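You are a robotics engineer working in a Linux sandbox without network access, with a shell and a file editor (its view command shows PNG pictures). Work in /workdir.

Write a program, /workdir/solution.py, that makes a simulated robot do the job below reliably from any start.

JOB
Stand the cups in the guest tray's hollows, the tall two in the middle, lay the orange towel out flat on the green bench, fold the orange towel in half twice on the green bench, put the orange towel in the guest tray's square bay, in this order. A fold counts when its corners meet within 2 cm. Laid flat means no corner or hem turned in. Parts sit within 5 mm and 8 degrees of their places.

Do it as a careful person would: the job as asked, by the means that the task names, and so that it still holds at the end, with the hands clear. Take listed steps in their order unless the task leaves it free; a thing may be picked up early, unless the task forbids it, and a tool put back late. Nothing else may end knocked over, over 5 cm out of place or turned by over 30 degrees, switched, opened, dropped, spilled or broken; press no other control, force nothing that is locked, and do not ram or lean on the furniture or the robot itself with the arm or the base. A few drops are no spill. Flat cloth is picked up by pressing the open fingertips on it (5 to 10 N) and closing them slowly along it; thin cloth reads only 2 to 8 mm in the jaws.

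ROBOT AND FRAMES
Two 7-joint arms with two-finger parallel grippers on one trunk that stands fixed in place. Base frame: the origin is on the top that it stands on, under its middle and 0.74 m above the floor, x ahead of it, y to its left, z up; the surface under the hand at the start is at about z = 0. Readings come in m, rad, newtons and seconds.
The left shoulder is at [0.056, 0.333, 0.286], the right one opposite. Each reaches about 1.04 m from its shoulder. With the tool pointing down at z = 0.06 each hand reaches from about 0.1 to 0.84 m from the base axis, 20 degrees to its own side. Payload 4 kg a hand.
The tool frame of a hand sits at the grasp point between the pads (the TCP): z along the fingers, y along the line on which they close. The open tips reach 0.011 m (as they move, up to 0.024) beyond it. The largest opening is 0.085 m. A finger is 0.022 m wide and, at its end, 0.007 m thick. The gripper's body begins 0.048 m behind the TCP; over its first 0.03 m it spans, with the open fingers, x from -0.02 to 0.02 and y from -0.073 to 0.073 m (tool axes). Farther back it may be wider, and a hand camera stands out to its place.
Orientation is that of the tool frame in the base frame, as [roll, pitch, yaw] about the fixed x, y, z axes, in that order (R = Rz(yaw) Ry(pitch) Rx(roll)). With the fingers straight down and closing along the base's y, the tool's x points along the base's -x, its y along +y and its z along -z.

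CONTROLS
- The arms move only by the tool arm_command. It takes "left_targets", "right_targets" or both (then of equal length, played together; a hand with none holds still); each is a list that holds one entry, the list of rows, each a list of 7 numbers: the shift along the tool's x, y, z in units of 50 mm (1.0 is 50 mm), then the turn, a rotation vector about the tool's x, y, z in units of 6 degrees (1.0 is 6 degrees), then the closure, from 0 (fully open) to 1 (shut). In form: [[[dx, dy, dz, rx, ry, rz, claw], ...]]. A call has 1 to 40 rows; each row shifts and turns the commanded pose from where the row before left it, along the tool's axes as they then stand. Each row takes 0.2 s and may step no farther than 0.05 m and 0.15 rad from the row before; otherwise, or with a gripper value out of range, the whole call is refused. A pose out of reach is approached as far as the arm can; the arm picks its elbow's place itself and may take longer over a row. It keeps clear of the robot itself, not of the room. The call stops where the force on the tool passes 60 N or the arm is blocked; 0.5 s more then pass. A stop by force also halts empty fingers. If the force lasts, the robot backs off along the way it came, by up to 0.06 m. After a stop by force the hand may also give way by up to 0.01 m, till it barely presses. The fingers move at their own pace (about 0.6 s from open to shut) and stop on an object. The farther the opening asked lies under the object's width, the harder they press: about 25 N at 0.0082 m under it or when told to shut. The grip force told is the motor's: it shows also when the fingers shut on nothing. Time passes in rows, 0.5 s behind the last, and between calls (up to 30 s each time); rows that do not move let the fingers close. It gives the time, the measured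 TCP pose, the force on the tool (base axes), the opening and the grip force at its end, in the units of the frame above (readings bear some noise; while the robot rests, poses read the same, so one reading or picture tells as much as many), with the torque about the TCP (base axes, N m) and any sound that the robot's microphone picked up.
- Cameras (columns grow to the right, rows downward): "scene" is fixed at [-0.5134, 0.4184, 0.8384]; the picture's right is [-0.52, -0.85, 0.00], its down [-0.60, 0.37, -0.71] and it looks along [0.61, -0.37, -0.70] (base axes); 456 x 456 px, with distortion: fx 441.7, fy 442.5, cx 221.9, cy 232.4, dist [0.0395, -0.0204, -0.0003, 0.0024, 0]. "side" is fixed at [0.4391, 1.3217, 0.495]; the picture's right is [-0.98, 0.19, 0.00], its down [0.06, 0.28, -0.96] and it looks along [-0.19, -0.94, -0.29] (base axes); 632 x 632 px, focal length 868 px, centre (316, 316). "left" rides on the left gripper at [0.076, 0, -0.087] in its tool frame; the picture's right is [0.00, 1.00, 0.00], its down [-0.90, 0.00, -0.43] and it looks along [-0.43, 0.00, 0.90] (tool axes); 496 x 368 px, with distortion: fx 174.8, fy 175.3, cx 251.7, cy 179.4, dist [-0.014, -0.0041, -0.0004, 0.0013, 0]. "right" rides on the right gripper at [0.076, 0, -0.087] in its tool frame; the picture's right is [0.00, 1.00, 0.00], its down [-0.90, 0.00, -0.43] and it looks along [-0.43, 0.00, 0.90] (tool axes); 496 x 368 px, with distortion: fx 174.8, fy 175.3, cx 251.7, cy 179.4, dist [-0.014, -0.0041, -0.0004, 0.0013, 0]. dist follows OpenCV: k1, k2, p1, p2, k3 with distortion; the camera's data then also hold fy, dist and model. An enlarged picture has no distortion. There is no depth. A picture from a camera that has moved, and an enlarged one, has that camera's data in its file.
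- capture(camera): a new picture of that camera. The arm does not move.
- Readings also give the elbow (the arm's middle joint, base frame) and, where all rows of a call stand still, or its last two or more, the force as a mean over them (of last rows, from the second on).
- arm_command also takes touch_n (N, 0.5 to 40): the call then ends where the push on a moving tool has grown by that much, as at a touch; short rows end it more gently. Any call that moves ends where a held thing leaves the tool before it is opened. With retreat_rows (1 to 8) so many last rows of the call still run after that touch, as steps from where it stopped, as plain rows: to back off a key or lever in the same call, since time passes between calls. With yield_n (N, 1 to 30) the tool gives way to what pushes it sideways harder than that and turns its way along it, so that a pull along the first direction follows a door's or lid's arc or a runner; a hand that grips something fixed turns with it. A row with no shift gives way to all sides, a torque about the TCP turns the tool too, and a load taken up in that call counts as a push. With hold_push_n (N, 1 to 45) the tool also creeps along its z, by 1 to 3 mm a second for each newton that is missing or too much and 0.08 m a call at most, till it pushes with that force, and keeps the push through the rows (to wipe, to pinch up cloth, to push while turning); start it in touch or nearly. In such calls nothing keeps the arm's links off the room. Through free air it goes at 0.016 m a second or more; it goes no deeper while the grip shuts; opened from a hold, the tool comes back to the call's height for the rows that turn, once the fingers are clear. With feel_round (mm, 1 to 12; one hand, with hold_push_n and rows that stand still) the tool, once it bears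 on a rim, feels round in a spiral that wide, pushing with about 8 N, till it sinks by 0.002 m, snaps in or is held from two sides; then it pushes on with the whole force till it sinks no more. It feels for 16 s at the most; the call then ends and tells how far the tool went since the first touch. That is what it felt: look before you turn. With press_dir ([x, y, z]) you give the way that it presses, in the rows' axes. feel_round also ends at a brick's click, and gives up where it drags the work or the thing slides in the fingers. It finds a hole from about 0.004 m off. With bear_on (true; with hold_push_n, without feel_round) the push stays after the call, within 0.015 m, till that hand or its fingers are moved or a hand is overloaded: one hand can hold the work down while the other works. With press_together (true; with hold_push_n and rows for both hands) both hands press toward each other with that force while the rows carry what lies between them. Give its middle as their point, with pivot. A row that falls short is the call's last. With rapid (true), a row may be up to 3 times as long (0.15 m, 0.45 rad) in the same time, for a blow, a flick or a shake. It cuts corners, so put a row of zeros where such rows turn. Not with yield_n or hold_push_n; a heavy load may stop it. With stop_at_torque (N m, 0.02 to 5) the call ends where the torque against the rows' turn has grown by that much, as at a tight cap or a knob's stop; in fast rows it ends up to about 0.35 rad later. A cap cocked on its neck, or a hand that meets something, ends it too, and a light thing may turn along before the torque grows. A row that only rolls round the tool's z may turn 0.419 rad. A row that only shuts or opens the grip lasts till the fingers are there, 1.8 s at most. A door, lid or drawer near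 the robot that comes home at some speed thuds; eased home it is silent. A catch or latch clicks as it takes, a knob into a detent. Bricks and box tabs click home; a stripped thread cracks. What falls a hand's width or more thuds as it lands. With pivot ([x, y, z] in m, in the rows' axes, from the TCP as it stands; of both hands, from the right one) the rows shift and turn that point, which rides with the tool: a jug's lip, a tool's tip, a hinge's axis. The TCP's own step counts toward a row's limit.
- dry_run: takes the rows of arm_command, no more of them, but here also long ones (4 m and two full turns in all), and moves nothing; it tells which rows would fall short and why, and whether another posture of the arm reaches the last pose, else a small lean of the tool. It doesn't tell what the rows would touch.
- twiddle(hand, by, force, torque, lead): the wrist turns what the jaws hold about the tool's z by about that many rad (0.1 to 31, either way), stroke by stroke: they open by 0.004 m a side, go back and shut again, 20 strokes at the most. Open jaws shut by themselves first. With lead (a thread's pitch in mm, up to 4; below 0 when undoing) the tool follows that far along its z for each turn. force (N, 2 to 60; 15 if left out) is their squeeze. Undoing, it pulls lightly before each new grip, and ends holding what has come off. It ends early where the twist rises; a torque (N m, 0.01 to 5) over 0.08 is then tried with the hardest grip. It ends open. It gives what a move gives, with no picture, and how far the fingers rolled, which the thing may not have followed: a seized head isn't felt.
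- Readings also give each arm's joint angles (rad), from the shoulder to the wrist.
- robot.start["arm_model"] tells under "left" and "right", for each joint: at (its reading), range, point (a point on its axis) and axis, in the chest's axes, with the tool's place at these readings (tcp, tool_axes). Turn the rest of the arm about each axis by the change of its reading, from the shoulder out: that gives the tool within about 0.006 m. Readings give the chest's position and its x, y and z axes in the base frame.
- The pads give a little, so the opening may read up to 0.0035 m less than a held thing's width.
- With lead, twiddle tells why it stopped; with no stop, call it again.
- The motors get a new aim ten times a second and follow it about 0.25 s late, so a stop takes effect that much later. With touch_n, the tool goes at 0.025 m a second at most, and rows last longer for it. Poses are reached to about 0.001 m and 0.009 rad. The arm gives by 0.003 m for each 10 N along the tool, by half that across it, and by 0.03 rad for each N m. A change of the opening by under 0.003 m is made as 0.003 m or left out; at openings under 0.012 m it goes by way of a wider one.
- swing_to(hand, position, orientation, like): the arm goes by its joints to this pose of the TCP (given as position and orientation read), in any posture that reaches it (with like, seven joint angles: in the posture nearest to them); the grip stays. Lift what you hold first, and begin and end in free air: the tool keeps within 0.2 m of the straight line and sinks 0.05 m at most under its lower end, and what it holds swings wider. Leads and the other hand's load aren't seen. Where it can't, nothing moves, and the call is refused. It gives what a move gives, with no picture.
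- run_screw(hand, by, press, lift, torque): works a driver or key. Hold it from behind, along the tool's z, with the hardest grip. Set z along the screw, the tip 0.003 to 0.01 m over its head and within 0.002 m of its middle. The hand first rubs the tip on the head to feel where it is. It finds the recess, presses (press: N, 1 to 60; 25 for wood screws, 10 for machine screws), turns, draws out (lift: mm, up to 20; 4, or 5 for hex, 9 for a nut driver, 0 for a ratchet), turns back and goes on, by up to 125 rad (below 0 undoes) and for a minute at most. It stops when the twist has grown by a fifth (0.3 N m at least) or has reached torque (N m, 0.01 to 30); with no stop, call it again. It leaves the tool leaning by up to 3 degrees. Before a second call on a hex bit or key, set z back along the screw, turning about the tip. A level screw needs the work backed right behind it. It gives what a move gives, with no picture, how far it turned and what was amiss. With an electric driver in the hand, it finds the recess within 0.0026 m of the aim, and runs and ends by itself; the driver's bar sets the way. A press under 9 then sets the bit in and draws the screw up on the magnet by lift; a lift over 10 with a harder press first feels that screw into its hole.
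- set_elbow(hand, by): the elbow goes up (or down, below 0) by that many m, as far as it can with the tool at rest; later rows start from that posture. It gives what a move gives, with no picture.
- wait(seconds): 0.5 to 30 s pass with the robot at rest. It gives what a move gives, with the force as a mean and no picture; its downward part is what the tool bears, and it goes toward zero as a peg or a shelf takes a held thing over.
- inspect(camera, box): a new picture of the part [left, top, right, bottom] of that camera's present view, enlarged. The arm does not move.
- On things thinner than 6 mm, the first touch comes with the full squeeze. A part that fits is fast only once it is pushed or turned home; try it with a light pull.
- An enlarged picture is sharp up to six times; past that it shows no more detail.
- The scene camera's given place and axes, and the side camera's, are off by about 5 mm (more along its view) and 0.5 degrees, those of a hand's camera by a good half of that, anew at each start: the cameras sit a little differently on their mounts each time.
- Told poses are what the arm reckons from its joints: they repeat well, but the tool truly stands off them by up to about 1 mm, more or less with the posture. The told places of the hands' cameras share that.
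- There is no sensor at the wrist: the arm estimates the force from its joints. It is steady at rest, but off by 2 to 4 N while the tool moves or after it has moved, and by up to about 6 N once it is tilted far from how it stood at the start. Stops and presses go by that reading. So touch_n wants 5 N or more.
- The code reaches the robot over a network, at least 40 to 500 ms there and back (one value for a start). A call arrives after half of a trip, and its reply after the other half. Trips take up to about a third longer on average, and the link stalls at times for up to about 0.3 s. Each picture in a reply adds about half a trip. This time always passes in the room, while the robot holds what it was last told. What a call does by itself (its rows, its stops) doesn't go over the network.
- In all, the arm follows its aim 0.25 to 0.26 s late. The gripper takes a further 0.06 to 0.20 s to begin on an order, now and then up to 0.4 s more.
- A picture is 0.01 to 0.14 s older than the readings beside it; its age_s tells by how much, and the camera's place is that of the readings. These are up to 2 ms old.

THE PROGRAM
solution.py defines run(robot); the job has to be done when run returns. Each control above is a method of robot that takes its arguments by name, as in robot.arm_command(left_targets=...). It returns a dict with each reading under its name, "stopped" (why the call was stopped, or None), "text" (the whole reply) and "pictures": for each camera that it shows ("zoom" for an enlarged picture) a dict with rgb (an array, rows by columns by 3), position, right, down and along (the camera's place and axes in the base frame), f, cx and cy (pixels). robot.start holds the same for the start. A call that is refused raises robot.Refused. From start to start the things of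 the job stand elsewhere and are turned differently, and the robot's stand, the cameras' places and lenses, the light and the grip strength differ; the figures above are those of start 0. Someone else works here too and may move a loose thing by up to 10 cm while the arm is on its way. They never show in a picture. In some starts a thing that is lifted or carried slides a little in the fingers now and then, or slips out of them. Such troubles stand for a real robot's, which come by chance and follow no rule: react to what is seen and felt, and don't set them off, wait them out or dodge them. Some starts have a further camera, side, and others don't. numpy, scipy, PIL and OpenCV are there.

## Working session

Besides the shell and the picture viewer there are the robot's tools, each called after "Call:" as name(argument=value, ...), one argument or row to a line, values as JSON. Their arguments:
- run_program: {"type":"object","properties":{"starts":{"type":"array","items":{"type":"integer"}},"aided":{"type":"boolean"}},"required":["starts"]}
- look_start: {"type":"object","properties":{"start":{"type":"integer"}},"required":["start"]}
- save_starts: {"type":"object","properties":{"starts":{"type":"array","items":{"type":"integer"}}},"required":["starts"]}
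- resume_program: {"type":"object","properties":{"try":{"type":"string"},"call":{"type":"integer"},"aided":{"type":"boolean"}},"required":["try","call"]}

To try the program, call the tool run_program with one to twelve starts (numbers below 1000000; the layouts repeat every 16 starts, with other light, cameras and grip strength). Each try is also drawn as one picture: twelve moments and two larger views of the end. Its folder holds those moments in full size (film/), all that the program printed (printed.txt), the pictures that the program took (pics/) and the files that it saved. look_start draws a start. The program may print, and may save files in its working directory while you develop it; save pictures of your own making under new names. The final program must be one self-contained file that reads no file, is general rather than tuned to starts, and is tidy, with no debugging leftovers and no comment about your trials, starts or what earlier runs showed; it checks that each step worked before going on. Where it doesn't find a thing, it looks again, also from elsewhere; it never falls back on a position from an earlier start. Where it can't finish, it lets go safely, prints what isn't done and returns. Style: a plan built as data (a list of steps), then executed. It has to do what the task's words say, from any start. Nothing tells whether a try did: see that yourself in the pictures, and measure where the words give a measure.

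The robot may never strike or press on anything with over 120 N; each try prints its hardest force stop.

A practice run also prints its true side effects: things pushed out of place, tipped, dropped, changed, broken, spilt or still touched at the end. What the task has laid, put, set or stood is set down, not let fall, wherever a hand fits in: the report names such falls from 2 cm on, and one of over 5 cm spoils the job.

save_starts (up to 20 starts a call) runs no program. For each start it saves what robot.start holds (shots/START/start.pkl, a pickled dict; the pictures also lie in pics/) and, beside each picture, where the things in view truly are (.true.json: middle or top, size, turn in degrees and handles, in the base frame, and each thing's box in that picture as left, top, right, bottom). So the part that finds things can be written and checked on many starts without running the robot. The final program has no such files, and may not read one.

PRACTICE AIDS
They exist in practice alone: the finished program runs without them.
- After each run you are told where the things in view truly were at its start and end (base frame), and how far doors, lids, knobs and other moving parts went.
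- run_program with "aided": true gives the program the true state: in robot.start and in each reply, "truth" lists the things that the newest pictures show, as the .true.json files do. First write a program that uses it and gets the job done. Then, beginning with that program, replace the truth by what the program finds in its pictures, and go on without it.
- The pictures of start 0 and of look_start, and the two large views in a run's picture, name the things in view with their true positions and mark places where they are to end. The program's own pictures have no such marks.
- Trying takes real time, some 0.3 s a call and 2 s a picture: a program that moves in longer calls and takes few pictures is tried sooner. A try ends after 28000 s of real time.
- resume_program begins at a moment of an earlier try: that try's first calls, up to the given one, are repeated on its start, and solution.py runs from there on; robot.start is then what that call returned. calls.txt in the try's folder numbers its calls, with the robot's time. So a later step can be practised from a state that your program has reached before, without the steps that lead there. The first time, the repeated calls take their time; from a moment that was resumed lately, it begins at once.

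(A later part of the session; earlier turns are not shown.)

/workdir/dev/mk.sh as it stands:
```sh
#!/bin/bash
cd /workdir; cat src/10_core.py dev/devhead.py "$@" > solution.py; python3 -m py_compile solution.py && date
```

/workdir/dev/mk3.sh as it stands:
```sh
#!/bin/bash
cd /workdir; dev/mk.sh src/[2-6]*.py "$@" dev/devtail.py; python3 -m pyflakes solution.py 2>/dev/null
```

```bash
cd /workdir && cat src/60_plan.py && cat dev/devhead.py dev/devtail.py
```

```text
# ---------------------------------------------------------------- the plan

class Job:
    """The robot, and what it knows of the things."""

    def __init__(self, robot):
        self.rig = Rig(robot)
        self.tray = None
        self.seated, self.loose = [], []
        self.towel = None            # its outline at the last look
        self.towel_left = None       # middle and half size of the square that it was left in
        self.folds = 0
        self.laid = None
        self.tips = []               # of its corners, for each place where they are to meet
        self.missed = []             # places where a pinch caught nothing
        self.passes = self.idle = 0
        self.most_seen = 0.0
        self.looks = set()           # those that still hold

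    @property
    def work(self):
        """The place on the bench, beside the tray, where the towel is laid out."""
        return np.array([min(0.43, self.tray.centre[0] + 0.04), min(0.0, self.tray.centre[1] - 0.31)])

    def allows(self, grip):
        """Whether a pinch may be tried here."""
        has_room = self.tray.in_bay(grip.xy, -0.028) or not self.tray.covers(grip.xy, 0.03)
        return has_room and all(dist(grip.xy, place) > 0.009 for place in self.missed)


@dataclass(frozen=True)
class Step:
    name: str
    looks: tuple                     # take in the things
    done: Callable                   # whether they are as the step is to leave them
    act: Callable                    # makes one attempt
    tries: int
    ready: Callable = None           # whether an attempt can start from them; if not, the towel is laid flat anew


TOWEL, CORNERS = (look_at_towel,), (look_at_towel, look_at_corners)
LAY_FLAT = Step("lay the towel flat", TOWEL, lies_flat, flatten, 16)
PLAN = [
    Step("stand the cups in the tray", (look_at_cups,), cups_are_seated, seat_a_cup, 12),
    LAY_FLAT,
    Step("fold the towel in half", TOWEL, folded_once, fold_once, 3, lies_flat),
    Step("bring the first fold's corners together", CORNERS, corners_meet, comb, 1, folded_once),
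    Step("fold the towel in half again", TOWEL, folded_twice, fold_again, 4, folded_once),
    Step("bring the second fold's corners together", CORNERS, corners_meet, comb, 1, folded_twice),
    Step("put the towel in the tray's bay", (look_at_bay, look_at_towel), lies_in_bay, carry_to_bay, 4, waits_on_bench),
    Step("square the towel up in the bay", CORNERS, lambda job: lies_square(job) and corners_meet(job), square_up, 5, lies_in_bay),
    Step("see that the cups still stand in the tray", (look_at_cups,), cups_are_seated, seat_a_cup, 3),
]
RESTARTS = 1


def recover(rig):
    """After a move that went wrong: open the hands, raise them and bring the arms to their usual posture."""
    for h in HANDS:
        try:
            apart = rig.pose[h].but(opening=min(rig.width(h) + 0.016, MAX_OPENING))
            if apart.z < HOVER - 0.005:
                rig.go(h, apart, apart, apart, apart.drawn_back(HOVER))
            rig.unwind(h)
        except Trouble as trouble:
            print(f"clearing the {h} hand: {trouble}")


def carry_out(job, step):
    """Look and act till the step is done; tells whether it is."""
    for tries_left in range(step.tries, -1, -1):
        try:
            for look in step.looks:
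                if look not in job.looks:
                    look(job)
                    job.looks.add(look)
            if step.done(job):
                return True
            if not tries_left or step.ready and not step.ready(job):
                return False
            job.looks.clear()
            step.act(job)
        except Trouble as trouble:
            print(f"{step.name}: {trouble}")
            note('TROUBLE', step.name, trouble)  # DEV
            job.looks.clear()
            recover(job.rig)
    return False


def run(robot):
    job = Job(robot)
    recover(job.rig)
    index, restarts = 0, RESTARTS
    while index < len(PLAN):
        step = PLAN[index]
        if carry_out(job, step):
            note('DONE', step.name)  # DEV
            index += 1
        elif step.ready and restarts:
            print(f"could not {step.name}; starting over with the towel")
            note('RESTART', step.name)  # DEV
            index, restarts = PLAN.index(LAY_FLAT), restarts - 1
        elif step.done is corners_meet:  # DEV
            index += 1  # DEV
        else:
            break
    recover(job.rig)
    print("not done: " + "; ".join(step.name for step in PLAN[index:]) if index < len(PLAN) else "done")

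# ---- dev only
import os, time, pickle
def note(*a):
    with open('log.txt','a') as f: print(*[np.round(x,4).tolist() if isinstance(x,np.ndarray) else round(x,4) if isinstance(x,float) else x for x in a],file=f)
def note_reply(rig,control,r):
    if control in('capture','inspect'): return
    ex={k:v for k,v in r.items() if not k.startswith(('left_','right_','chest','left joints','right joints','stopped in')) and k not in('text','t','pictures','truth','stopped')}
    note('  t',r.get('t'),control[:3],*[f"| {h[0]} {np.round(r[h+'_position'],4).tolist()} F{r[h+'_force']} w{r[h+'_width']} g{r[h+'_gripper_force']} ez{r[h+'_elbow'][2]:.2f} q{np.round(r[h+'_joint angles'],1).tolist()}".replace(', ',',') for h in HANDS],str(r['stopped'] or '')[:90],str(ex or '')[:300])
def true_towel(rig):
    t=[t for t in rig.state.get('truth',[]) if t['name']=='orange towel']; return t[0] if t else None
def show(rig,tag=''):
    t=true_towel(rig)
    if t: note('TOWEL',tag,t['own_corners'],t['lies_open'],t['top_z'])
COUNT=[0]
def save_view(tag,view,marks=(),rig=None,lines=()):
    COUNT[0]+=1
    im=np.ascontiguousarray(np.clip(view.rgb*view.seen[...,None],0,255).astype(np.uint8)[...,::-1])
    px=lambda p:tuple(int(round(v)) for v in ((np.asarray(p[:2])-view.origin)/view.cell)[::-1])
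    for p in marks: cv2.circle(im,px(p),4,(255,255,255),1)
    for a,b in lines: cv2.line(im,px(a),px(b),(255,255,0),1)
    t=rig and true_towel(rig)
    if t:
        for p in t['own_corners']: cv2.circle(im,px(p),2,(255,0,0),-1)
    cv2.imwrite(f'v{COUNT[0]:02d}_{tag}.png',im)
    d=dict(view.picture.data); d['truth']=t; d['used']=(view.picture.position,view.picture.axes); d['origin']=view.origin; d['shape']=view.seen.shape
    pickle.dump(d,open(f'v{COUNT[0]:02d}_{tag}.pkl','wb'))
def keep(rig,tag,P):
    COUNT[0]+=1; d=dict(P.data); d['truth']=rig.state.get('truth'); d['pose']=rig.pose['left'].__dict__.copy(); d['mount']=rig.mount; pickle.dump(d,open(f'k{COUNT[0]:02d}_{tag}.pkl','wb'))
def things(rig,tag):
    note('CUPS',tag,[(t['name'][0],t['centre'],t['tilt']) for t in rig.state.get('truth',[]) if 'cup' in t['name'] or t['name']=='guest tray'])
def gaps(rig,tag,way=np.array([0,1.])):
    t=true_towel(rig)
    if t: C=np.array(t['own_corners']); note('GAPS',tag,'along',np.round(1000*C[:,:2]@way).astype(int),'across',np.round(1000*C[:,:2]@leftward(way)).astype(int),t['lies_open'],t['top_z'],'z',np.round(1000*C[:,2]).astype(int))
def seen_towel(job):
    o,rig=job.towel,job.rig; tag=['s','fold1','fold2'][job.folds] if not job.tray.covers(o.centre,0) else 'bay'; t=true_towel(rig)
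    show(rig,tag); save_view(tag,o.view,o.line[o.tips()],rig)
    if tag=='s': note('AREA',o.area,o.sides,o.bluntness,t and t['lies_open'])
    else: gaps(rig,{'fold1':'1','fold2':'2'}.get(tag,tag)); note('SIZE',np.round(1000*np.linalg.norm(o.quad-np.roll(o.quad,1,0),axis=1)).astype(int),np.round(1000*o.lacks).astype(int))
    if tag=='bay': note('BAY',np.round(1000*(o.quad.mean(0)-job.tray.bay)).astype(int),t and np.round(1000*(np.array(t['centre'][:2])-job.tray.bay)).astype(int),round(np.degrees(wrap(bearing(o.quad[0]-o.quad[1]+o.quad[3]-o.quad[2]),np.pi/2))))
def seen_plan(job,edge,ways):
    G=together(ways,0); o=job.towel; note('EDGE',edge.clean,min(job.rig.gap(*q) for q in zip(ways['left'],ways['right'])),G); save_view('plan',o.view,[p.xy for p in G.values()],job.rig,[[o.line[i] for i in edge.ends.values()]])
try: KK=int(os.getcwd().split('start')[-1])
except Exception: KK=0
def side_snap(rig,tag,hand='left'):
    if 'snap' in globals() and tag!='stroked':
        p=rig.pose[hand]; snap(rig,tag,at_height(p.xy,min(p.z,0.09) if tag!='free' else 0.01),0.06,hand)

def seen_tips(job,pictures,corner,axes,floor):
    COUNT[0]+=1; t=true_towel(job.rig); tag='bay' if floor>0 else f'fold{job.folds}'
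    pickle.dump(dict(views=[dict(p.data) for p in pictures],truth=t,corner=corner,axes=axes,z=floor,mount=job.rig.mount,folds=job.folds,quad=job.towel.quad),open(f'c{COUNT[0]:02d}_{tag}.pkl','wb'))
    tips=job.tips[-1]; s=''
    if t:
        C=np.array(t['own_corners']); C=np.column_stack([(C[:,:2]-corner)@axes.T,C[:,2]-floor]); C=C[np.argsort(np.linalg.norm(C,axis=1))][:2*job.folds]; C=C[np.argsort(C[:,2])]
        s=f'true {1000*gap_between(C):.0f}/{1000*gap_between(C[:,:2]):.0f} {np.round(1000*C).astype(int).tolist()}'
    note('TIPS',tag,len(pictures),f'est {1000*gap_between(tips):.0f}',np.round(1000*tips[np.argsort(tips[:,2])]).astype(int),s)
_run=run
def run(robot):
    try: _run(robot)
    except Exception:
        import traceback; note(traceback.format_exc()); print('failed')
```

```bash
cd /workdir && dev/mk3.sh && python3 -c "import ast;ast.parse(open('solution.py').read())" && wc -l solution.py && cat src/10_core.py
```

```text
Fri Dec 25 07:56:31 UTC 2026
```

```bash
cd /workdir && cat src/40_cloth.py src/45_spread.py src/48_corners.py
```

```text
# ---------------------------------------------------------------- handling cloth

LAYER = 0.0012                       # thickness of one layer of the towel
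STACKS = (LAYER, 0.002, 0.0034)      # of the towel under the fingertips, by the number of its folds
PRESS = 0.003                        # how far under the touch the fingertips aim, for about 6 N
CLOSING = 0.007                      # how far the jaws close in one row of a pinch


def together(ways, index):
    return {h: way[index] for h, way in ways.items()}


def stack_height(job):
    return job.tray.floor(job.towel.centre) + STACKS[job.folds]


def press_on(rig, poses, height, depth=PRESS):
    """Bring the fingertips down on cloth that they touch at about this height; gives the poses that press on it."""
    rig.approach({h: p.but(z=ABOVE) for h, p in poses.items()})
    rig.move({h: [p.but(z=height + above) for above in (0.018, 0.006, -0.0027)] for h, p in poses.items()}, pressing=True)
    return {h: p.but(z=rig.read_pose(h).z - depth) for h, p in poses.items()}


def pinch(rig, grips, stays=None, height=LAYER, lift=0.025):
    """Press the open fingertips on the cloth and close them along it; gives the hands that then hold it.
    `stays` points to each hand's finger that stays in place; without it, both move."""
    rows = round(max(p.opening for p in grips.values()) / CLOSING)
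    ways = {}
    for h, start in press_on(rig, grips, height).items():
        shut = (start.shifted(stays[h] * start.opening / 2) if stays else start).but(opening=0.0)
        ways[h] = [start.blend(shut, f) for f in np.linspace(0, 1, rows + 1)] + [shut.shifted(up=up) for up in (PRESS, 0.005, 0.01, lift)]
    rig.move(ways)
    note('HELD', [rig.width(h) for h in grips]); show(rig, 'pinched')  # DEV
    return [h for h in grips if holds(rig, h)]


def holds(rig, hand):
    return rig.width(hand) > 0.4 * LAYER


def smooth_out(rig, openings, stays=None, height=LAYER):
    """Let go with the fingertips pressed on the cloth, which draws the pinched ridge flat."""
    rows = max(4, round(max(openings.values()) / 0.009))
    ways = {}
    for h, opening in openings.items():
        shut = rig.pose[h].but(z=height - 0.0012, roll=0.0)
        apart = (shut.shifted(-stays[h] * opening / 2) if stays else shut).but(opening=opening)
        ways[h] = rig.eased(h, [shut.blend(apart, f) for f in np.linspace(0, 1, rows + 1)]
                            + [apart.shifted(up=up) for up in (0.002, 0.02, 0.08)])
    rig.move(ways)
    show(rig, 'released')  # DEV


def inner_fingers(grips):
    """For each hand, the way to its finger that is nearer to the other hand."""
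    middle = np.mean([p.xy for p in grips.values()], axis=0)
    across = {h: leftward(toward(p.heading)) for h, p in grips.items()}
    return {h: across[h] * np.sign(across[h] @ (middle - p.xy)) for h, p in grips.items()}

# ---------------------------------------------------------------- laying the towel flat

PINCH = 0.035                        # opening of the jaws for a pinch of one layer
HANG = 0.305                         # height from which the towel hangs free by an edge
HANG_BY_CORNER = 0.41
LAYING = ((0.0, 0.275), (0.02, 0.254), (0.085, 0.236), (0.135, 0.19), (0.28, 0.043), (0.29, 0.03))  # run, height
LANDING = ((0.0, 0.0, 0.02), (-0.004, 0.012, 0.002), (0.04, 0.0, 0.002))  # onward, inward, height


def spots_near(outline, index, heading):
    """Grips near a tip of the outline that have cloth under and between both fingers, with their costs."""
    pad = np.array(list(product((-0.009, -0.003, 0.003, 0.009), (PINCH / 2 + 0.002, PINCH / 2 + 0.008))))
    between = np.array(list(product((-0.009, 0, 0.009), np.linspace(-PINCH / 2, PINCH / 2, 7))))
    offsets = 0.003 * np.array(list(product(range(-18, 19), repeat=2)))
    places = outline.line[index] + offsets[np.argsort(np.linalg.norm(offsets, axis=1))]
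    spots = []
    for turn in np.radians(range(-75, 76, 15)):
        axes = np.array([toward(heading + turn), leftward(toward(heading + turn))])
        covered = [outline.cover(places[:, None] + part @ axes) for part in (between, pad, -pad)]
        good = places[(covered[0] > 0.95) & (covered[1] > 0.7) & (covered[2] > 0.7)]
        spots += [(dist(place, outline.line[index]) + 0.006 * abs(turn), Pose(place, 0.0, heading + turn, PINCH))
                  for place in good[:41:40]]
    return sorted(spots, key=lambda spot: spot[0])


@dataclass
class Edge:
    """An edge of the towel to lift it by: the outline's points at its ends, by hand."""
    outline: Outline
    ends: dict
    inward: np.ndarray
    clean: bool

    @property
    def middle(self):
        return self.outline.line[list(self.ends.values())].mean(axis=0)

    @property
    def along(self):
        return unit(self.outline.line[self.ends["left"]] - self.outline.line[self.ends["right"]])

    @property
    def heading(self):
        return bearing(self.along) - np.pi / 2

    @property
    def onward(self):
        """Whether the edge gets laid away from the robot (1) or toward it (-1), so that the same face stays up."""
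        return -np.sign(self.inward @ toward(self.heading))

    def spots(self, hand):
        if not self.clean:
            return spots_near(self.outline, self.ends[hand], self.heading)
        end, along = self.outline.line[self.ends[hand]], -SIDE[hand] * self.along
        return [(deeper, Pose(end + (0.025 + deeper) * along + (0.012 + deeper / 2) * self.inward, 0.0, self.heading, PINCH))
                for deeper in (0.0, 0.009, 0.018)]

    def way(self, hand, grip, centre):
        """The poses of one hand: pinch, turn the edge square to the robot, hang, lay down."""
        half = dist(*self.outline.line[list(self.ends.values())]) / 2 - 0.04
        start = centre - [0.2 if self.onward > 0 else -0.165, 0]
        across = leftward(toward(grip.heading))
        shut = grip.shifted(-SIDE[hand] * np.sign(across @ self.along) * across * self.clean * PINCH / 2).but(opening=0.0)
        turning = [Pose((1 - f) * self.middle + f * start + SIDE[hand] * half * leftward(toward((1 - f) * self.heading)),
                        0.11 + f * (HANG - 0.11), grip.heading - f * self.heading, 0.0, (1 - f) * grip.lean)
                   for f in np.linspace(0, 1, 4)]
        return [grip, shut] + turning + [turning[-1].shifted([self.onward * run, 0]).but(z=z) for run, z in LAYING]


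@dataclass
class Laid:
    """What the hands know of the edge that they laid down last."""
    middle: np.ndarray
    onward: float
    trusted: bool                    # it was a single hem, and laying it once more is worth a try

    def is_same(self, edge):
        return dist(edge.middle, self.middle) < 0.06


def likely_edges(outline, laid):
    """The outline's edges, those first that most likely are one hem from corner to corner."""
    edges = []
    for cost, first, last in rank_edges(outline):
        a, b = outline.line[first], outline.line[last]
        ends = dict(zip(("right", "left"), sorted((first, last), key=lambda i: bearing(outline.line[i] + [0.1, 0]))))
        edge = Edge(outline, ends, leftward(unit(b - a)), cost < 0.012 and dist(a, b) > 0.25)
        if laid and laid.is_same(edge):
            cost += -0.01 if laid.trusted else 0.04
        edges.append((cost + 0.003 * edge.clean * abs(edge.heading), edge))
    return [edge for _, edge in sorted(edges, key=lambda pair: pair[0])]


def held_apart(ways, span):
    """These ways, with the hands so far apart from the lift on."""
    middles = [(p.xy + q.xy) / 2 for p, q in zip(*ways.values())]
    return {h: way[:2] + [p.but(xy=m + span / 2 * unit(p.xy - m)) for p, m in zip(way[2:], middles[2:])] for h, way in ways.items()}


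def plan_spread(rig, edge, centre, allowed):
    """The cheapest pair of ways for this edge that keeps the arms apart, or None."""
    choices = {h: [] for h in HANDS}
    for h in HANDS:
        spots = [spot for spot in edge.spots(h) if allowed(spot[1])][:10]
        for (cost, grip), lean in product(spots, (0, 0.12, -0.12, 0.24, -0.24)):
            choices[h] += [(cost + 0.04 * effort, way) for effort, way in rig.fits(h, edge.way(h, grip.but(lean=lean), centre))]
    slack = 0.006 if edge.clean else -0.008
    return rig.easiest_pair(choices, lambda ways: held_apart(ways, dist(ways["left"][1].xy, ways["right"][1].xy) + slack))


def spread(job, edge, ways):
    """Lift the towel by both ends of an edge, draw that edge taut and lay the towel down, dragging it out."""
    rig, grips = job.rig, together(ways, 0)
    holding = pinch(rig, grips, inner_fingers(grips) if edge.clean else None)
    if len(holding) < 2:
        job.missed += [grips[h].xy for h in HANDS if h not in holding]
        return smooth_out(rig, {h: 0.04 for h in HANDS}, inner_fingers(grips))
    hem = edge.clean and max(rig.width(h) for h in HANDS) < 2.3 * LAYER
    job.towel_left = job.work, 0.2
    again = job.laid is not None and job.laid.is_same(edge)
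    job.missed, job.laid = [], Laid((ways["left"][-1].xy + ways["right"][-1].xy) / 2, edge.onward, hem and not again)
    rig.move({h: way[2:6] for h, way in ways.items()}, step=0.035)
    show(rig, 'hang')  # DEV
    taut = (rig.force("right") - rig.force("left"))[1] / 2 > 2.5
    if not (edge.clean or taut) and all(rig.width(h) > LAYER for h in HANDS):
        rig.move({h: way[5:6] for h, way in held_apart(ways, 0.29).items()}, step=0.003, touch_n=6)
        ways = held_apart(ways, dist(rig.pose["left"].xy, rig.pose["right"].xy) - 0.002)
        note('SPAN', dist(rig.pose["left"].xy, rig.pose["right"].xy))  # DEV
    holding = [h for h in HANDS if holds(rig, h)]
    if len(holding) == 2:
        rig.move({h: rig.eased(h, way[6:]) for h, way in ways.items()}, step=0.025)
        rig.move({h: rig.eased(h, [way[-1].shifted([edge.onward * onward, -SIDE[h] * inward]).but(z=z) for onward, inward, z in LANDING])
                  for h, way in ways.items()}, step=0.008)
        smooth_out(rig, {h: PINCH for h in HANDS}, inner_fingers(rig.pose))
    elif holding:
        job.laid, hand = None, holding[0]
        rig.park(OTHER[hand])
        rig.go(hand, *rig.eased(hand, held_apart(ways, 0.12)[hand][6:]), step=0.025)
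        smooth_out(rig, {hand: PINCH})


def hang_out(job, tips):
    """Lift the towel by its top layer at one of these tips, so that it falls open, and lay it down at length."""
    rig, towel = job.rig, job.towel
    for index, hand in product(tips, ("right", "left")):
        outward = -towel.inward(index)
        spots = [spot for _, spot in spots_near(towel, index, bearing(outward) + np.pi / 2) if job.allows(spot)]
        if not spots:
            continue
        grip = spots[0].but(opening=PINCH - 0.004)
        shut = grip.but(opening=0.0)
        hanging = shut.but(xy=job.work - 0.2 * AHEAD, z=HANG_BY_CORNER, heading=grip.heading - wrap(bearing(outward)))
        laying = ((0.02, 0.36), (0.08, 0.32), (0.35, 0.016), (0.37, 0.006))
        way = rig.fit(hand, [grip, shut.but(z=0.2), shut.blend(hanging, 0.5).but(xy=job.work, z=0.36), hanging]
                      + [hanging.shifted(run * AHEAD).but(z=z) for run, z in laying])
        if way:
            break
    else:
        raise Trouble("no hand gets to a corner of the towel")
    height = job.tray.floor(grip.xy) + STACKS[job.folds]
    if not pinch(rig, {hand: way[0]}, height=height):
        job.missed.append(grip.xy)
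        return smooth_out(rig, {hand: PINCH}, height=height)
    job.missed, job.laid, job.towel_left = [], None, (job.work, 0.22)
    job.folds, job.most_seen = 0, 0.0
    rig.go(hand, *way[1:], step=0.03)
    smooth_out(rig, {hand: PINCH})


def lies_flat(job):
    """Whether the towel shows its full square. The more it has been handled, the more waviness is let pass."""
    towel, slack = job.towel, min(max(job.passes - 4, 0) / 5, 1.0)
    return (not job.folds and towel.area > 0.072 - 0.0015 * slack and towel.bluntness.max() < 0.02 + 0.003 * slack
            and towel.sides.min() > 0.256 - 0.004 * slack)


def flatten(job):
    """One go at the towel: spread it by an edge or, where it is folded or that gets no further, hang it out by a corner."""
    towel = job.towel
    if job.folds or job.tray.covers(towel.line, 0.0).any():
        job.passes = 0
        corner = open_corners(job)[0][0] if job.folds else job.work - LEFT
        note('HANGOUT')  # DEV
        return hang_out(job, sorted(towel.tips(), key=lambda index: dist(towel.line[index], corner)))
    job.passes += 1
    job.idle = 0 if towel.area > min(job.most_seen + 0.003, 0.07) else job.idle + 1
    job.most_seen = max(job.most_seen, towel.area)
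    for edge in likely_edges(towel, job.laid) if job.idle < 3 or job.missed else []:
        ways = plan_spread(job.rig, edge, job.work, job.allows)
        if ways:
            seen_plan(job, edge, ways)  # DEV
            return spread(job, edge, ways)
    note('HANGOUT')  # DEV
    hang_out(job, sorted(towel.tips(), key=towel.angles(14).item))

# ---------------------------------------------------------------- seeing where a folded towel's corners meet

TIP_CELL, TIP_CELLS = 0.00025, 260   # the views in which tips are sought: size of a cell, cells to each side
CORNER_VIEWS = ((0.0, -0.04), (-0.5, 0.07), (0.0, 0.07), (0.5, 0.07))  # turn from the diagonal, distance outside


def from_side(quad, way):
    """The quad's corners, starting with those of the side that faces this way."""
    return np.roll(quad, -np.argmax((quad + np.roll(quad, -1, 0)) @ way), 0)


def open_corners(job):
    """The corners of the folded towel at which its own corners meet, each with the two axes that lead inward."""
    a, b, c, d = from_side(job.towel.quad, -job.laid.onward * AHEAD)
    along = unit(b - a + c - d)
    corners = [(a, np.array([along, leftward(along)])), (b, np.array([-along, leftward(along)]))]
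    return sorted(corners, key=lambda corner: corner[0] @ LEFT)[:3 - job.folds]


def corner_pictures(rig, corner, axes, floor):
    """Enlarged pictures of a corner, from above and from aslant outside."""
    inward, pictures = bearing(axes.sum(axis=0)), []
    for turn, outside in CORNER_VIEWS:
        pose = Pose(corner - outside * toward(inward + turn), 0.075, inward + turn)
        fits = [fit for fit in rig.fits("left", [pose]) if np.cos(fit[1][0].heading - inward) > 0]
        if fits:
            pose = min(fits, key=lambda fit: fit[0])[1][0]
            if pictures and abs(pose.heading - rig.pose["left"].heading) < 2:
                rig.go("left", pose)
            else:
                rig.approach({"left": pose})
            pictures.append(rig.close_up(square(corner + 0.02 * toward(inward), 0.045, floor + 0.008)))
    if len(pictures) < 2:
        raise Trouble("the camera does not get to the towel's corner")
    return pictures


def tip_scores(picture, corner, axes, z):
    """For each cell of a view on the plane at height z, how clearly two hems run inward from it along these axes."""
    steps = TIP_CELL * np.arange(-TIP_CELLS, TIP_CELLS + 1)
    rgb, seen = picture.sample(at_height(corner + np.stack(np.meshgrid(steps, steps, indexing="ij"), axis=-1) @ axes, z))
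    rgb = cv2.GaussianBlur(rgb, (0, 0), P['blur'])
    light, red = np.log(rgb[..., 0] + P['k']), redness(rgb)
    cloth = np.clip((red - np.median(red[340:420, 340:420]) + P['c0']) / 0.1, 0, 1) * seen
    rays = []
    for axis in (0, 1):
        rise = np.tanh(np.gradient(light, axis=axis) / TIP_CELL / P['g']) * np.roll(cloth, -3, axis)
        border = np.tanh(P['wr'] * np.gradient(cv2.GaussianBlur(cloth, (0, 0), 1), axis=axis))
        hem = np.float32(np.where(border > 0.3, np.maximum(border, rise), rise))
        kernels = []
        for slope in np.linspace(-P['s'], P['s'], 7):
            kernel = np.zeros((81, 81), np.float32)
            run = np.arange(2, P['len'])
            kernel[40 + np.round(slope * run).astype(int), 40 + run] = 1 / len(run)
            kernels.append(kernel.T if axis else kernel)
        rays.append(np.max([cv2.filter2D(hem, -1, kernel) for kernel in kernels], axis=0))
    return np.minimum(*rays)


def see_tips(pictures, corner, axes, floor):
    """The places, along these axes and over the floor, where all pictures show a tip of cloth."""
    z = floor + 0.008
    grid = 0.001 * np.stack(np.meshgrid(np.arange(-20, 41), np.arange(-20, 41), np.arange(0, 34), indexing="ij"), axis=-1)
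    places = np.concatenate([corner + grid[..., :2] @ axes, floor + grid[..., 2:]], axis=-1)
    scores = []
    for picture in pictures:
        rays = places - picture.position
        cells = ((picture.position + rays * (z - picture.position[2]) / rays[..., 2:])[..., :2] - corner) @ axes.T / TIP_CELL
        field = ndimage.maximum_filter(tip_scores(picture, corner, axes, z), P['tol'])
        scores.append(ndimage.map_coordinates(cv2.GaussianBlur(field, (0, 0), P['b2']), np.moveaxis(cells + TIP_CELLS, -1, 0), order=1))
    score = np.mean(scores, axis=0)
    peaks = (score == ndimage.maximum_filter(score, (5, 5, 9))) & (score > P['thr'])
    P['scores'] = np.sort(score[peaks])[::-1]
    return grid[peaks][np.argsort(-score[peaks])[:P['most']]]


def look_at_corners(job):
    """Take the tips of the towel's corners, at each place where they are to meet."""
    floor, job.tips = job.tray.floor(job.towel.centre), []
    for corner, axes in open_corners(job):
        pictures = corner_pictures(job.rig, corner, axes, floor)
        job.tips.append(see_tips(pictures, corner, axes, floor))
        seen_tips(job, pictures, corner, axes, floor)  # DEV


def gap_between(tips):
    return np.linalg.norm(tips[:, None] - tips, axis=-1).max() if len(tips) else np.inf
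P = dict(blur=1.2, c0=0.2, k=20, wr=6.0, g=80.0, s=0.5, len=26, tol=5, b2=1.5, thr=0.82, most=4)
```

```bash
cd /workdir && cat src/50_fold.py src/30_outline.py
```

```text
# ---------------------------------------------------------------- folding the towel

CLEAR = 0.014                        # how far outside a hem the finger that sweeps it up comes down
ARC = 0.057                          # how high a hem rises over the ends of its way
FOLDING = ((0.2, 0.132), (0.17, 0.116), (0.12, 0.102), (0.06, 0.054), (0.02, 0.02), (0.0, 0.012))  # run to go, height


@dataclass
class Sweep:
    """A grip on the border of a stack of layers. One finger pins the stack, `bite` inside its border; the other comes
    down outside it, lower by `step`, and sweeps the border up against the first."""
    border: np.ndarray
    inward: np.ndarray
    bite: float
    step: float

    @property
    def pin(self):
        return self.border + self.bite * self.inward

    @property
    def start(self):
        return self.pose(bearing(self.inward) + np.pi / 2, self.bite + CLEAR, 0.0)

    def pose(self, heading, opening, z):
        """The hand with its pinning finger at height z."""
        roll = self.step / (max(opening, 0.016) + 0.007)
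        return Pose(self.pin - self.inward * opening / 2, z - roll * opening / 2, heading, opening,
                    roll=roll * (leftward(toward(heading)) @ self.inward))

    def take(self, rig, hand, start, thickness, depth, widths):
        """Do it from this start, and tell whether the jaws hold cloth within this range of widths."""
        low = press_on(rig, {hand: start}, thickness - self.step / 2, depth)[hand]
        note('TOUCH', low.z + depth + self.step / 2, start.roll, rig.read_pose(hand).roll, rig.force(hand))  # DEV
        z = low.z + abs(start.roll) * start.opening / 2
        closing = [self.pose(start.heading, opening, z).but(lean=start.lean)
                   for opening in np.linspace(start.opening, 0, round(start.opening / 0.004) + 1)]
        rig.go(hand, *closing, closing[-1], closing[-1], closing[-1].shifted(up=depth), closing[-1].shifted(up=depth + 0.004))
        note('HELD', [rig.width(hand)]); gaps(rig, 'pinched')  # DEV
        if not widths[0] < rig.width(hand) < widths[1]:
            smooth_out(rig, {hand: start.opening}, {hand: self.inward}, thickness)
        return rig.pose[hand].opening == 0


def wipe_over(rig, way):
    """Open both hands, and wipe the ridge that they held over toward `way` with the fingers that are behind it."""
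    ways = {}
    for h in HANDS:
        apart = rig.pose[h].shifted(0.003 * way).but(opening=0.03)
        wiped = apart.shifted(0.035 * way, 0.004)
        ways[h] = [rig.pose[h].blend(apart, 0.5), apart, apart, wiped, wiped.but(z=0.06), wiped.but(z=ABOVE)]
    rig.move(ways, step=0.015)


def fold_once(job):
    """Both hands lift the middle line till the halves hang side by side, and lay them down together."""
    rig, way = job.rig, AHEAD * (job.laid.onward if job.laid else -1)
    a, b, c, d = from_side(job.towel.quad, -LEFT)
    ends = {"right": (a + b) / 2, "left": (c + d) / 2}
    line = unit(ends["left"] - ends["right"])
    crease, ways = job.work + 0.065 * way, {}
    for h in HANDS:
        grip = Pose(ends[h] - SIDE[h] * 0.02 * line, 0.0, bearing(line), 0.036)
        last = Pose(crease + SIDE[h] * (dist(*ends.values()) / 2 - 0.02) * LEFT, 0.0, np.pi / 2, 0.0)
        laying = [last.shifted(-way * run).but(z=z) for run, z in FOLDING]
        ways[h] = [grip, grip.but(opening=0.0).blend(laying[0], 0.3).but(z=0.08)] + laying + [laying[-1].shifted(0.04 * way)]
    ways = rig.fit_all(ways)
    if len(pinch(rig, together(ways, 0))) < 2:
        return smooth_out(rig, {h: 0.04 for h in HANDS})
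    job.folds, job.laid, job.towel_left = 1, Laid(crease, way[0], False), (job.work, 0.18)
    rig.move({h: poses[1:3] for h, poses in ways.items()}, step=0.025)
    rig.move({h: poses[3:-1] for h, poses in ways.items()}, step=0.02)
    wipe_over(rig, way)


def fold_again(job):
    """The right hand turns the strip's end that is near the tray over onto its far end, like a page, and strokes it down."""
    rig, hand, bite = job.rig, "right", 0.042
    a, b, c, d = from_side(job.towel.quad, LEFT)
    outward, aside = leftward(unit(c - d)), job.laid.onward * 0.028
    sweep = Sweep((a + b) / 2 + aside * unit(b - a), leftward(unit(b - a)), bite, LAYER)
    start = Pose(sweep.pin, 0.02, sweep.start.heading, 0.0)
    end = Pose((c + d) / 2 + aside * unit(c - d) - outward * (bite + 0.001), 0.016,
               start.heading + wrap(bearing(outward) - bearing(sweep.inward)), 0.0)
    arc = [start.blend(end, (1 - np.cos(t)) / 2).shifted(up=ARC * np.sin(t)) for t in np.linspace(0, np.pi, 17)]
    apart = end.but(opening=0.03)
    off = [end.blend(apart, 0.5), apart, apart, apart.but(z=0.06), apart.but(z=0.09)]
    stroke = [end.shifted(outward * run).but(z=z) for run, z in (
        (-0.035, 0.08), (-0.035, 0.03), (-0.035, 0.012), (bite + 0.004, 0.009), (bite + 0.004, 0.08))]
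    way = rig.fit_all({hand: [sweep.start] + arc + off + stroke})[hand]
    if not sweep.take(rig, hand, way[0], 1.3 * LAYER, 0.0045, (0.0015, 0.007)):
        return
    job.folds, job.towel_left = 2, ((a + b + 3 * c + 3 * d) / 8, 0.14)
    rig.go(hand, *way[1:1 + len(arc)], step=0.02)
    rig.go(hand, *way[1 + len(arc):-len(stroke)], step=0.012)
    gaps(rig, 'free')  # DEV
    rig.go(hand, *way[-len(stroke):], step=0.015)


def comb(job):
    """Pin the towel with one finger and slide the other out to the corner that gapes most, just over the layers."""
    rig, (corner, axes) = job.rig, open_corners(job)[np.argmax([gap_between(tips) for tips in job.tips])]
    inward = unit(axes.sum(axis=0))
    sweep = Sweep(corner + MAX_OPENING * inward, inward, 0.0, -0.005)
    way = rig.fit_all({"left": [sweep.pose(sweep.start.heading, opening, 0.0) for opening in np.linspace(0.016, MAX_OPENING, 11)]})["left"]
    low = press_on(rig, {"left": way[0]}, stack_height(job) + way[0].z, 0.002)["left"]
    way = [p.shifted(up=low.z - way[0].z) for p in way]
    rig.go("left", *way, *(way[-1].shifted(up=up) for up in (0.0, 0.002, 0.01, 0.04, 0.1)))
    note('VAR comb')  # DEV


def has_size(towel, length, width):
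    """Whether the outline is about a rectangle of this size."""
    excess = np.sort(np.linalg.norm(towel.quad - np.roll(towel.quad, 1, 0), axis=1)) - [width, width, length, length]
    return excess.min() > -0.016 and excess.max() < 0.022


def folded_once(job):
    return job.folds == 1 and has_size(job.towel, TOWEL_SIDE, TOWEL_SIDE / 2)


def folded_twice(job):
    return job.folds == 2 and has_size(job.towel, TOWEL_SIDE / 2, TOWEL_SIDE / 2)


def corners_meet(job):
    return all(gap_between(tips) < 0.0185 for tips in job.tips)


# ---------------------------------------------------------------- putting the towel in the bay

def look_at_bay(job):
    look_at_tray(job, BAY, 0.24)


def waits_on_bench(job):
    return folded_twice(job) and not job.tray.covers(job.towel.line, 0.0).any()


def lies_in_bay(job):
    return folded_twice(job) and job.tray.in_bay(job.towel.line, 0.004).all()


def carry_to_bay(job):
    """Take the packet by its fold and draw it over the tray's rim into the bay."""
    rig, bite, aside = job.rig, 0.029, job.laid.onward * 0.025
    way = max(TRAY_SIDES @ job.tray.axes, key=lambda side: side @ LEFT)
    a, b, c, d = from_side(job.towel.quad, way)
    sweep = Sweep((a + b) / 2 + aside * unit(b - a), leftward(unit(b - a)), bite, 2 * LAYER)
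    lifted = Pose(sweep.pin + 0.02 * way, 0.015, sweep.start.heading, 0.0)
    end = Pose(job.tray.bay + way * (dist(a + b, c + d) / 4 - bite + 0.012) + 0.8 * aside * leftward(way), BAY_FLOOR + 0.01,
               lifted.heading + wrap(bearing(-way) - bearing(sweep.inward)), 0.0)
    rim = (end.xy - job.tray.centre) @ way + TRAY_HALF[1]
    over = [end.shifted(-way * run).but(z=z) for run, z in ((rim + 0.04, 0.04), (rim - 0.03, 0.04), (0.03, 0.028), (0, end.z))]
    apart = end.shifted(way * 0.012).but(opening=0.04)
    off = [end.blend(apart, 0.5), apart, apart, apart, apart.shifted(up=0.02), apart.shifted(up=0.08)]
    poses = rig.fit_all({"left": [sweep.start, lifted] + over + off})["left"]
    if sweep.take(rig, "left", poses[0], 2.7 * LAYER, 0.004, (0.003, 0.012)):
        job.towel_left = job.tray.bay, 0.14
        rig.go("left", *poses[1:], step=0.015)


def skew(job):
    """How far the packet is turned against the tray."""
    a, b, c, d = job.towel.quad
    return wrap(bearing(a - b + d - c + leftward(c - b + d - a)) - job.tray.yaw, np.pi / 2)


def lies_square(job):
    return dist(job.towel.quad.mean(axis=0), job.tray.bay) < 0.0035 and abs(skew(job)) < np.radians(4)


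def slide_to_middle(job):
    """Press on the packet with both fingers and slide it to the middle of the bay."""
    rig, middle = job.rig, job.towel.quad.mean(axis=0)
    start = Pose(middle, 0.0, job.tray.yaw + np.pi / 2, 0.07)
    start, end = rig.fit_all({"left": [start, start.but(xy=job.tray.bay, heading=start.heading - skew(job))]})["left"]
    low = press_on(rig, {"left": start}, stack_height(job) + 0.001, 0.001)["left"]
    job.towel_left = job.tray.bay, 0.14
    rig.go("left", low, *(end.but(z=low.z + up) for up in (0.0, 0.0, 0.004)), step=0.005)
    rig.go("left", end.but(z=ABOVE))
    note('VAR slide')  # DEV


def brush(job):
    """Stroke lightly over the packet's fold toward its hems, which rolls the upper layers that way."""
    rig = job.rig
    a, b, c, d = from_side(job.towel.quad, LEFT)
    inward = leftward(unit(b - a))
    height, opening, aside = (0.013, 0.01)[KK % 2], (0.07, 0.03)[KK // 2 % 2], (0.0, 0.03)[KK // 2 % 2]
    note('VAR brush', height, opening, aside)  # DEV
    stroke = [Pose((a + b) / 2 + run * inward + job.laid.onward * aside * unit(b - a), BAY_FLOOR + z, bearing(inward), opening)
              for run, z in ((-0.019, ABOVE), (-0.019, 0.035), (-0.019, 0.014), (-0.008, height), (0.028, height),
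                             (0.044, height + 0.008), (0.044, 0.04), (0.044, ABOVE))]
    stroke = rig.fit_all({"left": stroke})["left"]
    rig.approach({"left": stroke[0]})
    rig.go("left", *stroke[1:], step=0.012)


def square_up(job):
    """Set right what is most amiss with the packet in the bay."""
    tips = job.tips[0]
    if corners_meet(job) or not len(tips):
        return slide_to_middle(job)
    short = tips[tips[:, 2].argmax(), 0] - tips[:, 0].min()
    brush(job) if short > 0.009 else comb(job)

# ---------------------------------------------------------------- seeing the towel

TOWEL_SIDE = 0.275


class Outline:
    """The towel's outline on a top view, counter-clockwise in steps of 2 mm."""

    def __init__(self, view, mask):
        self.view, self.mask = view, mask
        self.area = mask.sum() * view.cell ** 2
        self.centre = view.grid[mask].mean(axis=0)
        self.whole = not (ndimage.binary_dilation(mask, iterations=3) & ~ndimage.binary_erosion(view.seen)).any()
        contours, _ = cv2.findContours(mask.astype(np.uint8), cv2.RETR_EXTERNAL, cv2.CHAIN_APPROX_NONE)
        line = view.place(max(contours, key=len)[:, 0, ::-1])
        if cv2.contourArea(line.astype(np.float32), True) < 0:
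            line = line[::-1]
        line = ndimage.gaussian_filter1d(line, 1.0, axis=0, mode="wrap")
        line = np.vstack([line, line[:1]])
        run = np.concatenate([[0], np.cumsum(np.linalg.norm(np.diff(line, axis=0), axis=1))])
        self.line = np.stack([np.interp(np.arange(0, run[-1], 0.002), run, line[:, k]) for k in (0, 1)], axis=1)

    def angles(self, steps):
        """The inner angle at each point of the outline, between the points so many steps before and after."""
        ahead, behind = np.roll(self.line, -steps, 0) - self.line, np.roll(self.line, steps, 0) - self.line
        return (np.arctan2(behind[:, 1], behind[:, 0]) - np.arctan2(ahead[:, 1], ahead[:, 0])) % (2 * np.pi)

    def tips(self):
        """Indices of the points where the outline comes to a tip."""
        angle = (self.angles(7) + self.angles(14)) / 2
        sharpest = ndimage.minimum_filter1d(angle, 21, mode="wrap")
        return np.flatnonzero((angle == sharpest) & (angle < np.radians(140)))

    def inward(self, index):
        near = self.line[np.arange(index - 16, index + 17) % len(self.line)]
        return unit(near.mean(axis=0) - self.line[index])

    def stretch(self, first, last):
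        return self.line[np.arange(first, first + (last - first) % len(self.line) + 1) % len(self.line)]

    @cached_property
    def quad(self):
        return fit_quad(self.line)

    @cached_property
    def corners(self):
        """The points of the outline that are nearest to the quad's corners."""
        return self.line[np.linalg.norm(self.line[:, None] - self.quad, axis=-1).argmin(axis=0)]

    @property
    def sides(self):
        return np.linalg.norm(np.roll(self.corners, -1, 0) - self.corners, axis=1)

    @property
    def lacks(self):
        """For each corner of the quad, how far short of it the cloth ends."""
        return np.linalg.norm(self.corners - self.quad, axis=1)

    @property
    def bluntness(self):
        """The same, with more added where the cloth does not come to a square tip, as where a corner is turned in."""
        near = np.linalg.norm(self.line - self.corners[:, None], axis=-1) < 0.012
        return self.lacks + 0.03 * (np.where(near, self.angles(8), np.pi).min(axis=1) - np.radians(100))

    def cover(self, points):
        """The share of each row of points that lies on cloth."""
        return self.view.value(self.mask, points).mean(axis=-1)


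def find_towel(view, tray):
    """The outline of the largest orange patch on the bench or the tray, or None. The wood is near that colour, so over
    the tray only a full orange counts."""
    strong = opened((view.red > 0.45) & (view.yellow > 0.1) & view.seen, max(1, round(0.004 / view.cell)))
    weak = (view.red > 0.24) & (view.yellow > -0.05) & view.seen
    wood = tray.covers(view.grid, 0.012)
    weak &= ~wood | (ndimage.binary_dilation(strong, disc(max(1, round(0.003 / view.cell)))) & (view.red > 0.42))
    ground = wood | (np.abs(view.red - view.yellow) < 0.12) & (np.abs(view.red) < 0.12)
    labels, count = ndimage.label(opened(weak, 1))
    seeds = np.bincount(labels[strong], minlength=count + 1)[1:] * view.cell ** 2
    for label in 1 + np.argsort(-seeds)[:np.sum(seeds > 0.003)]:
        mask = ndimage.binary_fill_holes(labels == label)
        round_it = (cv2.dilate(np.uint8(mask), disc(round(0.015 / view.cell))) > 0) & ~mask & view.seen
        if ground[round_it].mean() > 0.4:
            return Outline(view, mask)
    return None


TOWEL_VANTAGES = ((0.42, -0.12), (0.4, 0.15), (0.35, -0.35), (0.25, -0.05), (0.45, 0.4))


def towel_from(job, spot, half, z):
    """The towel's outline in an enlarged picture round this spot, or None."""
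    job.rig.look_from(np.array([min(spot[0] + 0.02, 0.5), max(spot[1], -0.15)]), 0.33, 0.7)
    picture = job.rig.close_up(square(spot, half, 0.0))
    towel = find_towel(TopView(picture, spot, half + 0.03, z), job.tray)
    if towel and towel.area < 0.035 and not job.folds:
        return find_towel(TopView(picture, spot, half + 0.03, 0.012), job.tray)
    return towel


def look_at_towel(job):
    """Take the towel's whole outline: where it was left, or else wherever it is found."""
    z = 0.002 + 0.002 * job.folds
    for spot, half in [job.towel_left] * bool(job.towel_left) + [(np.array(spot), 0.32) for spot in TOWEL_VANTAGES]:
        towel = towel_from(job, spot, half, z)
        for _ in range(2):
            if towel and (half > 0.25 or not towel.whole):
                half = 0.2
                towel = towel_from(job, towel.centre, half, z)
        if towel and towel.whole:
            job.towel, job.towel_left = towel, (towel.centre, 0.2)
            seen_towel(job)  # DEV
            return
    raise Trouble("the towel is nowhere to be seen")


def rank_edges(outline):
    """Pairs of tips, likeliest first, that may be the two ends of one hem."""
    tips, angle = outline.tips(), outline.angles(14)
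    ranked = []
    for first, last in permutations(tips, 2):
        a, b = outline.line[first], outline.line[last]
        between, span = outline.stretch(first, last), dist(a, b)
        if span < 0.15 or 0.002 * len(between) > 1.6 * span:
            continue
        inward = (between - a) @ leftward(unit(b - a))
        crooked = 0.5 * np.abs(inward).mean() + 2.5 * np.maximum(inward, 0).mean()
        blunt = sum(max(0.0, angle[i] - np.radians(95)) for i in (first, last))
        misfit = max(0.4 * (TOWEL_SIDE - span), 2 * (span - TOWEL_SIDE - 0.008), 0)
        ranked.append((crooked + 0.03 * blunt + misfit, first, last))
    return sorted(ranked)


def fit_quad(line):
    """The four corners, counter-clockwise, where straight lines along an outline's four sides meet."""
    corners = cv2.boxPoints(cv2.minAreaRect((1000 * line).astype(np.float32))).astype(float) / 1000
    if cv2.contourArea(corners.astype(np.float32), True) < 0:
        corners = corners[::-1]
    for band in (0.03, 0.012, 0.006):
        sides = []
        for a, b in zip(corners, np.roll(corners, -1, 0)):
            along = (line - a) @ unit(b - a) / dist(a, b)
            near = line[(along > 0.12) & (along < 0.88) & (np.abs((line - a) @ leftward(unit(b - a))) < band)]
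            if len(near) < 10:
                near = np.array([a, b])
            dx, dy, x, y = cv2.fitLine((1000 * near).astype(np.float32), cv2.DIST_L1, 0, 0.01, 0.001).ravel()
            sides.append([-dy, dx, (dx * y - dy * x) / 1000])
        sides = np.array(sides, float)
        corners = np.array([np.linalg.lstsq(sides[[k - 1, k], :2], sides[[k - 1, k], 2], rcond=None)[0] for k in range(4)])
    return corners
```

```bash
cd /workdir && dev/mk3.sh; python3 -c "import ast;ast.parse(open('solution.py').read())"; wc -l solution.py; grep -c "def square_up" solution.py
```

```text
1853 solution.py
1
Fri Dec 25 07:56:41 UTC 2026
```

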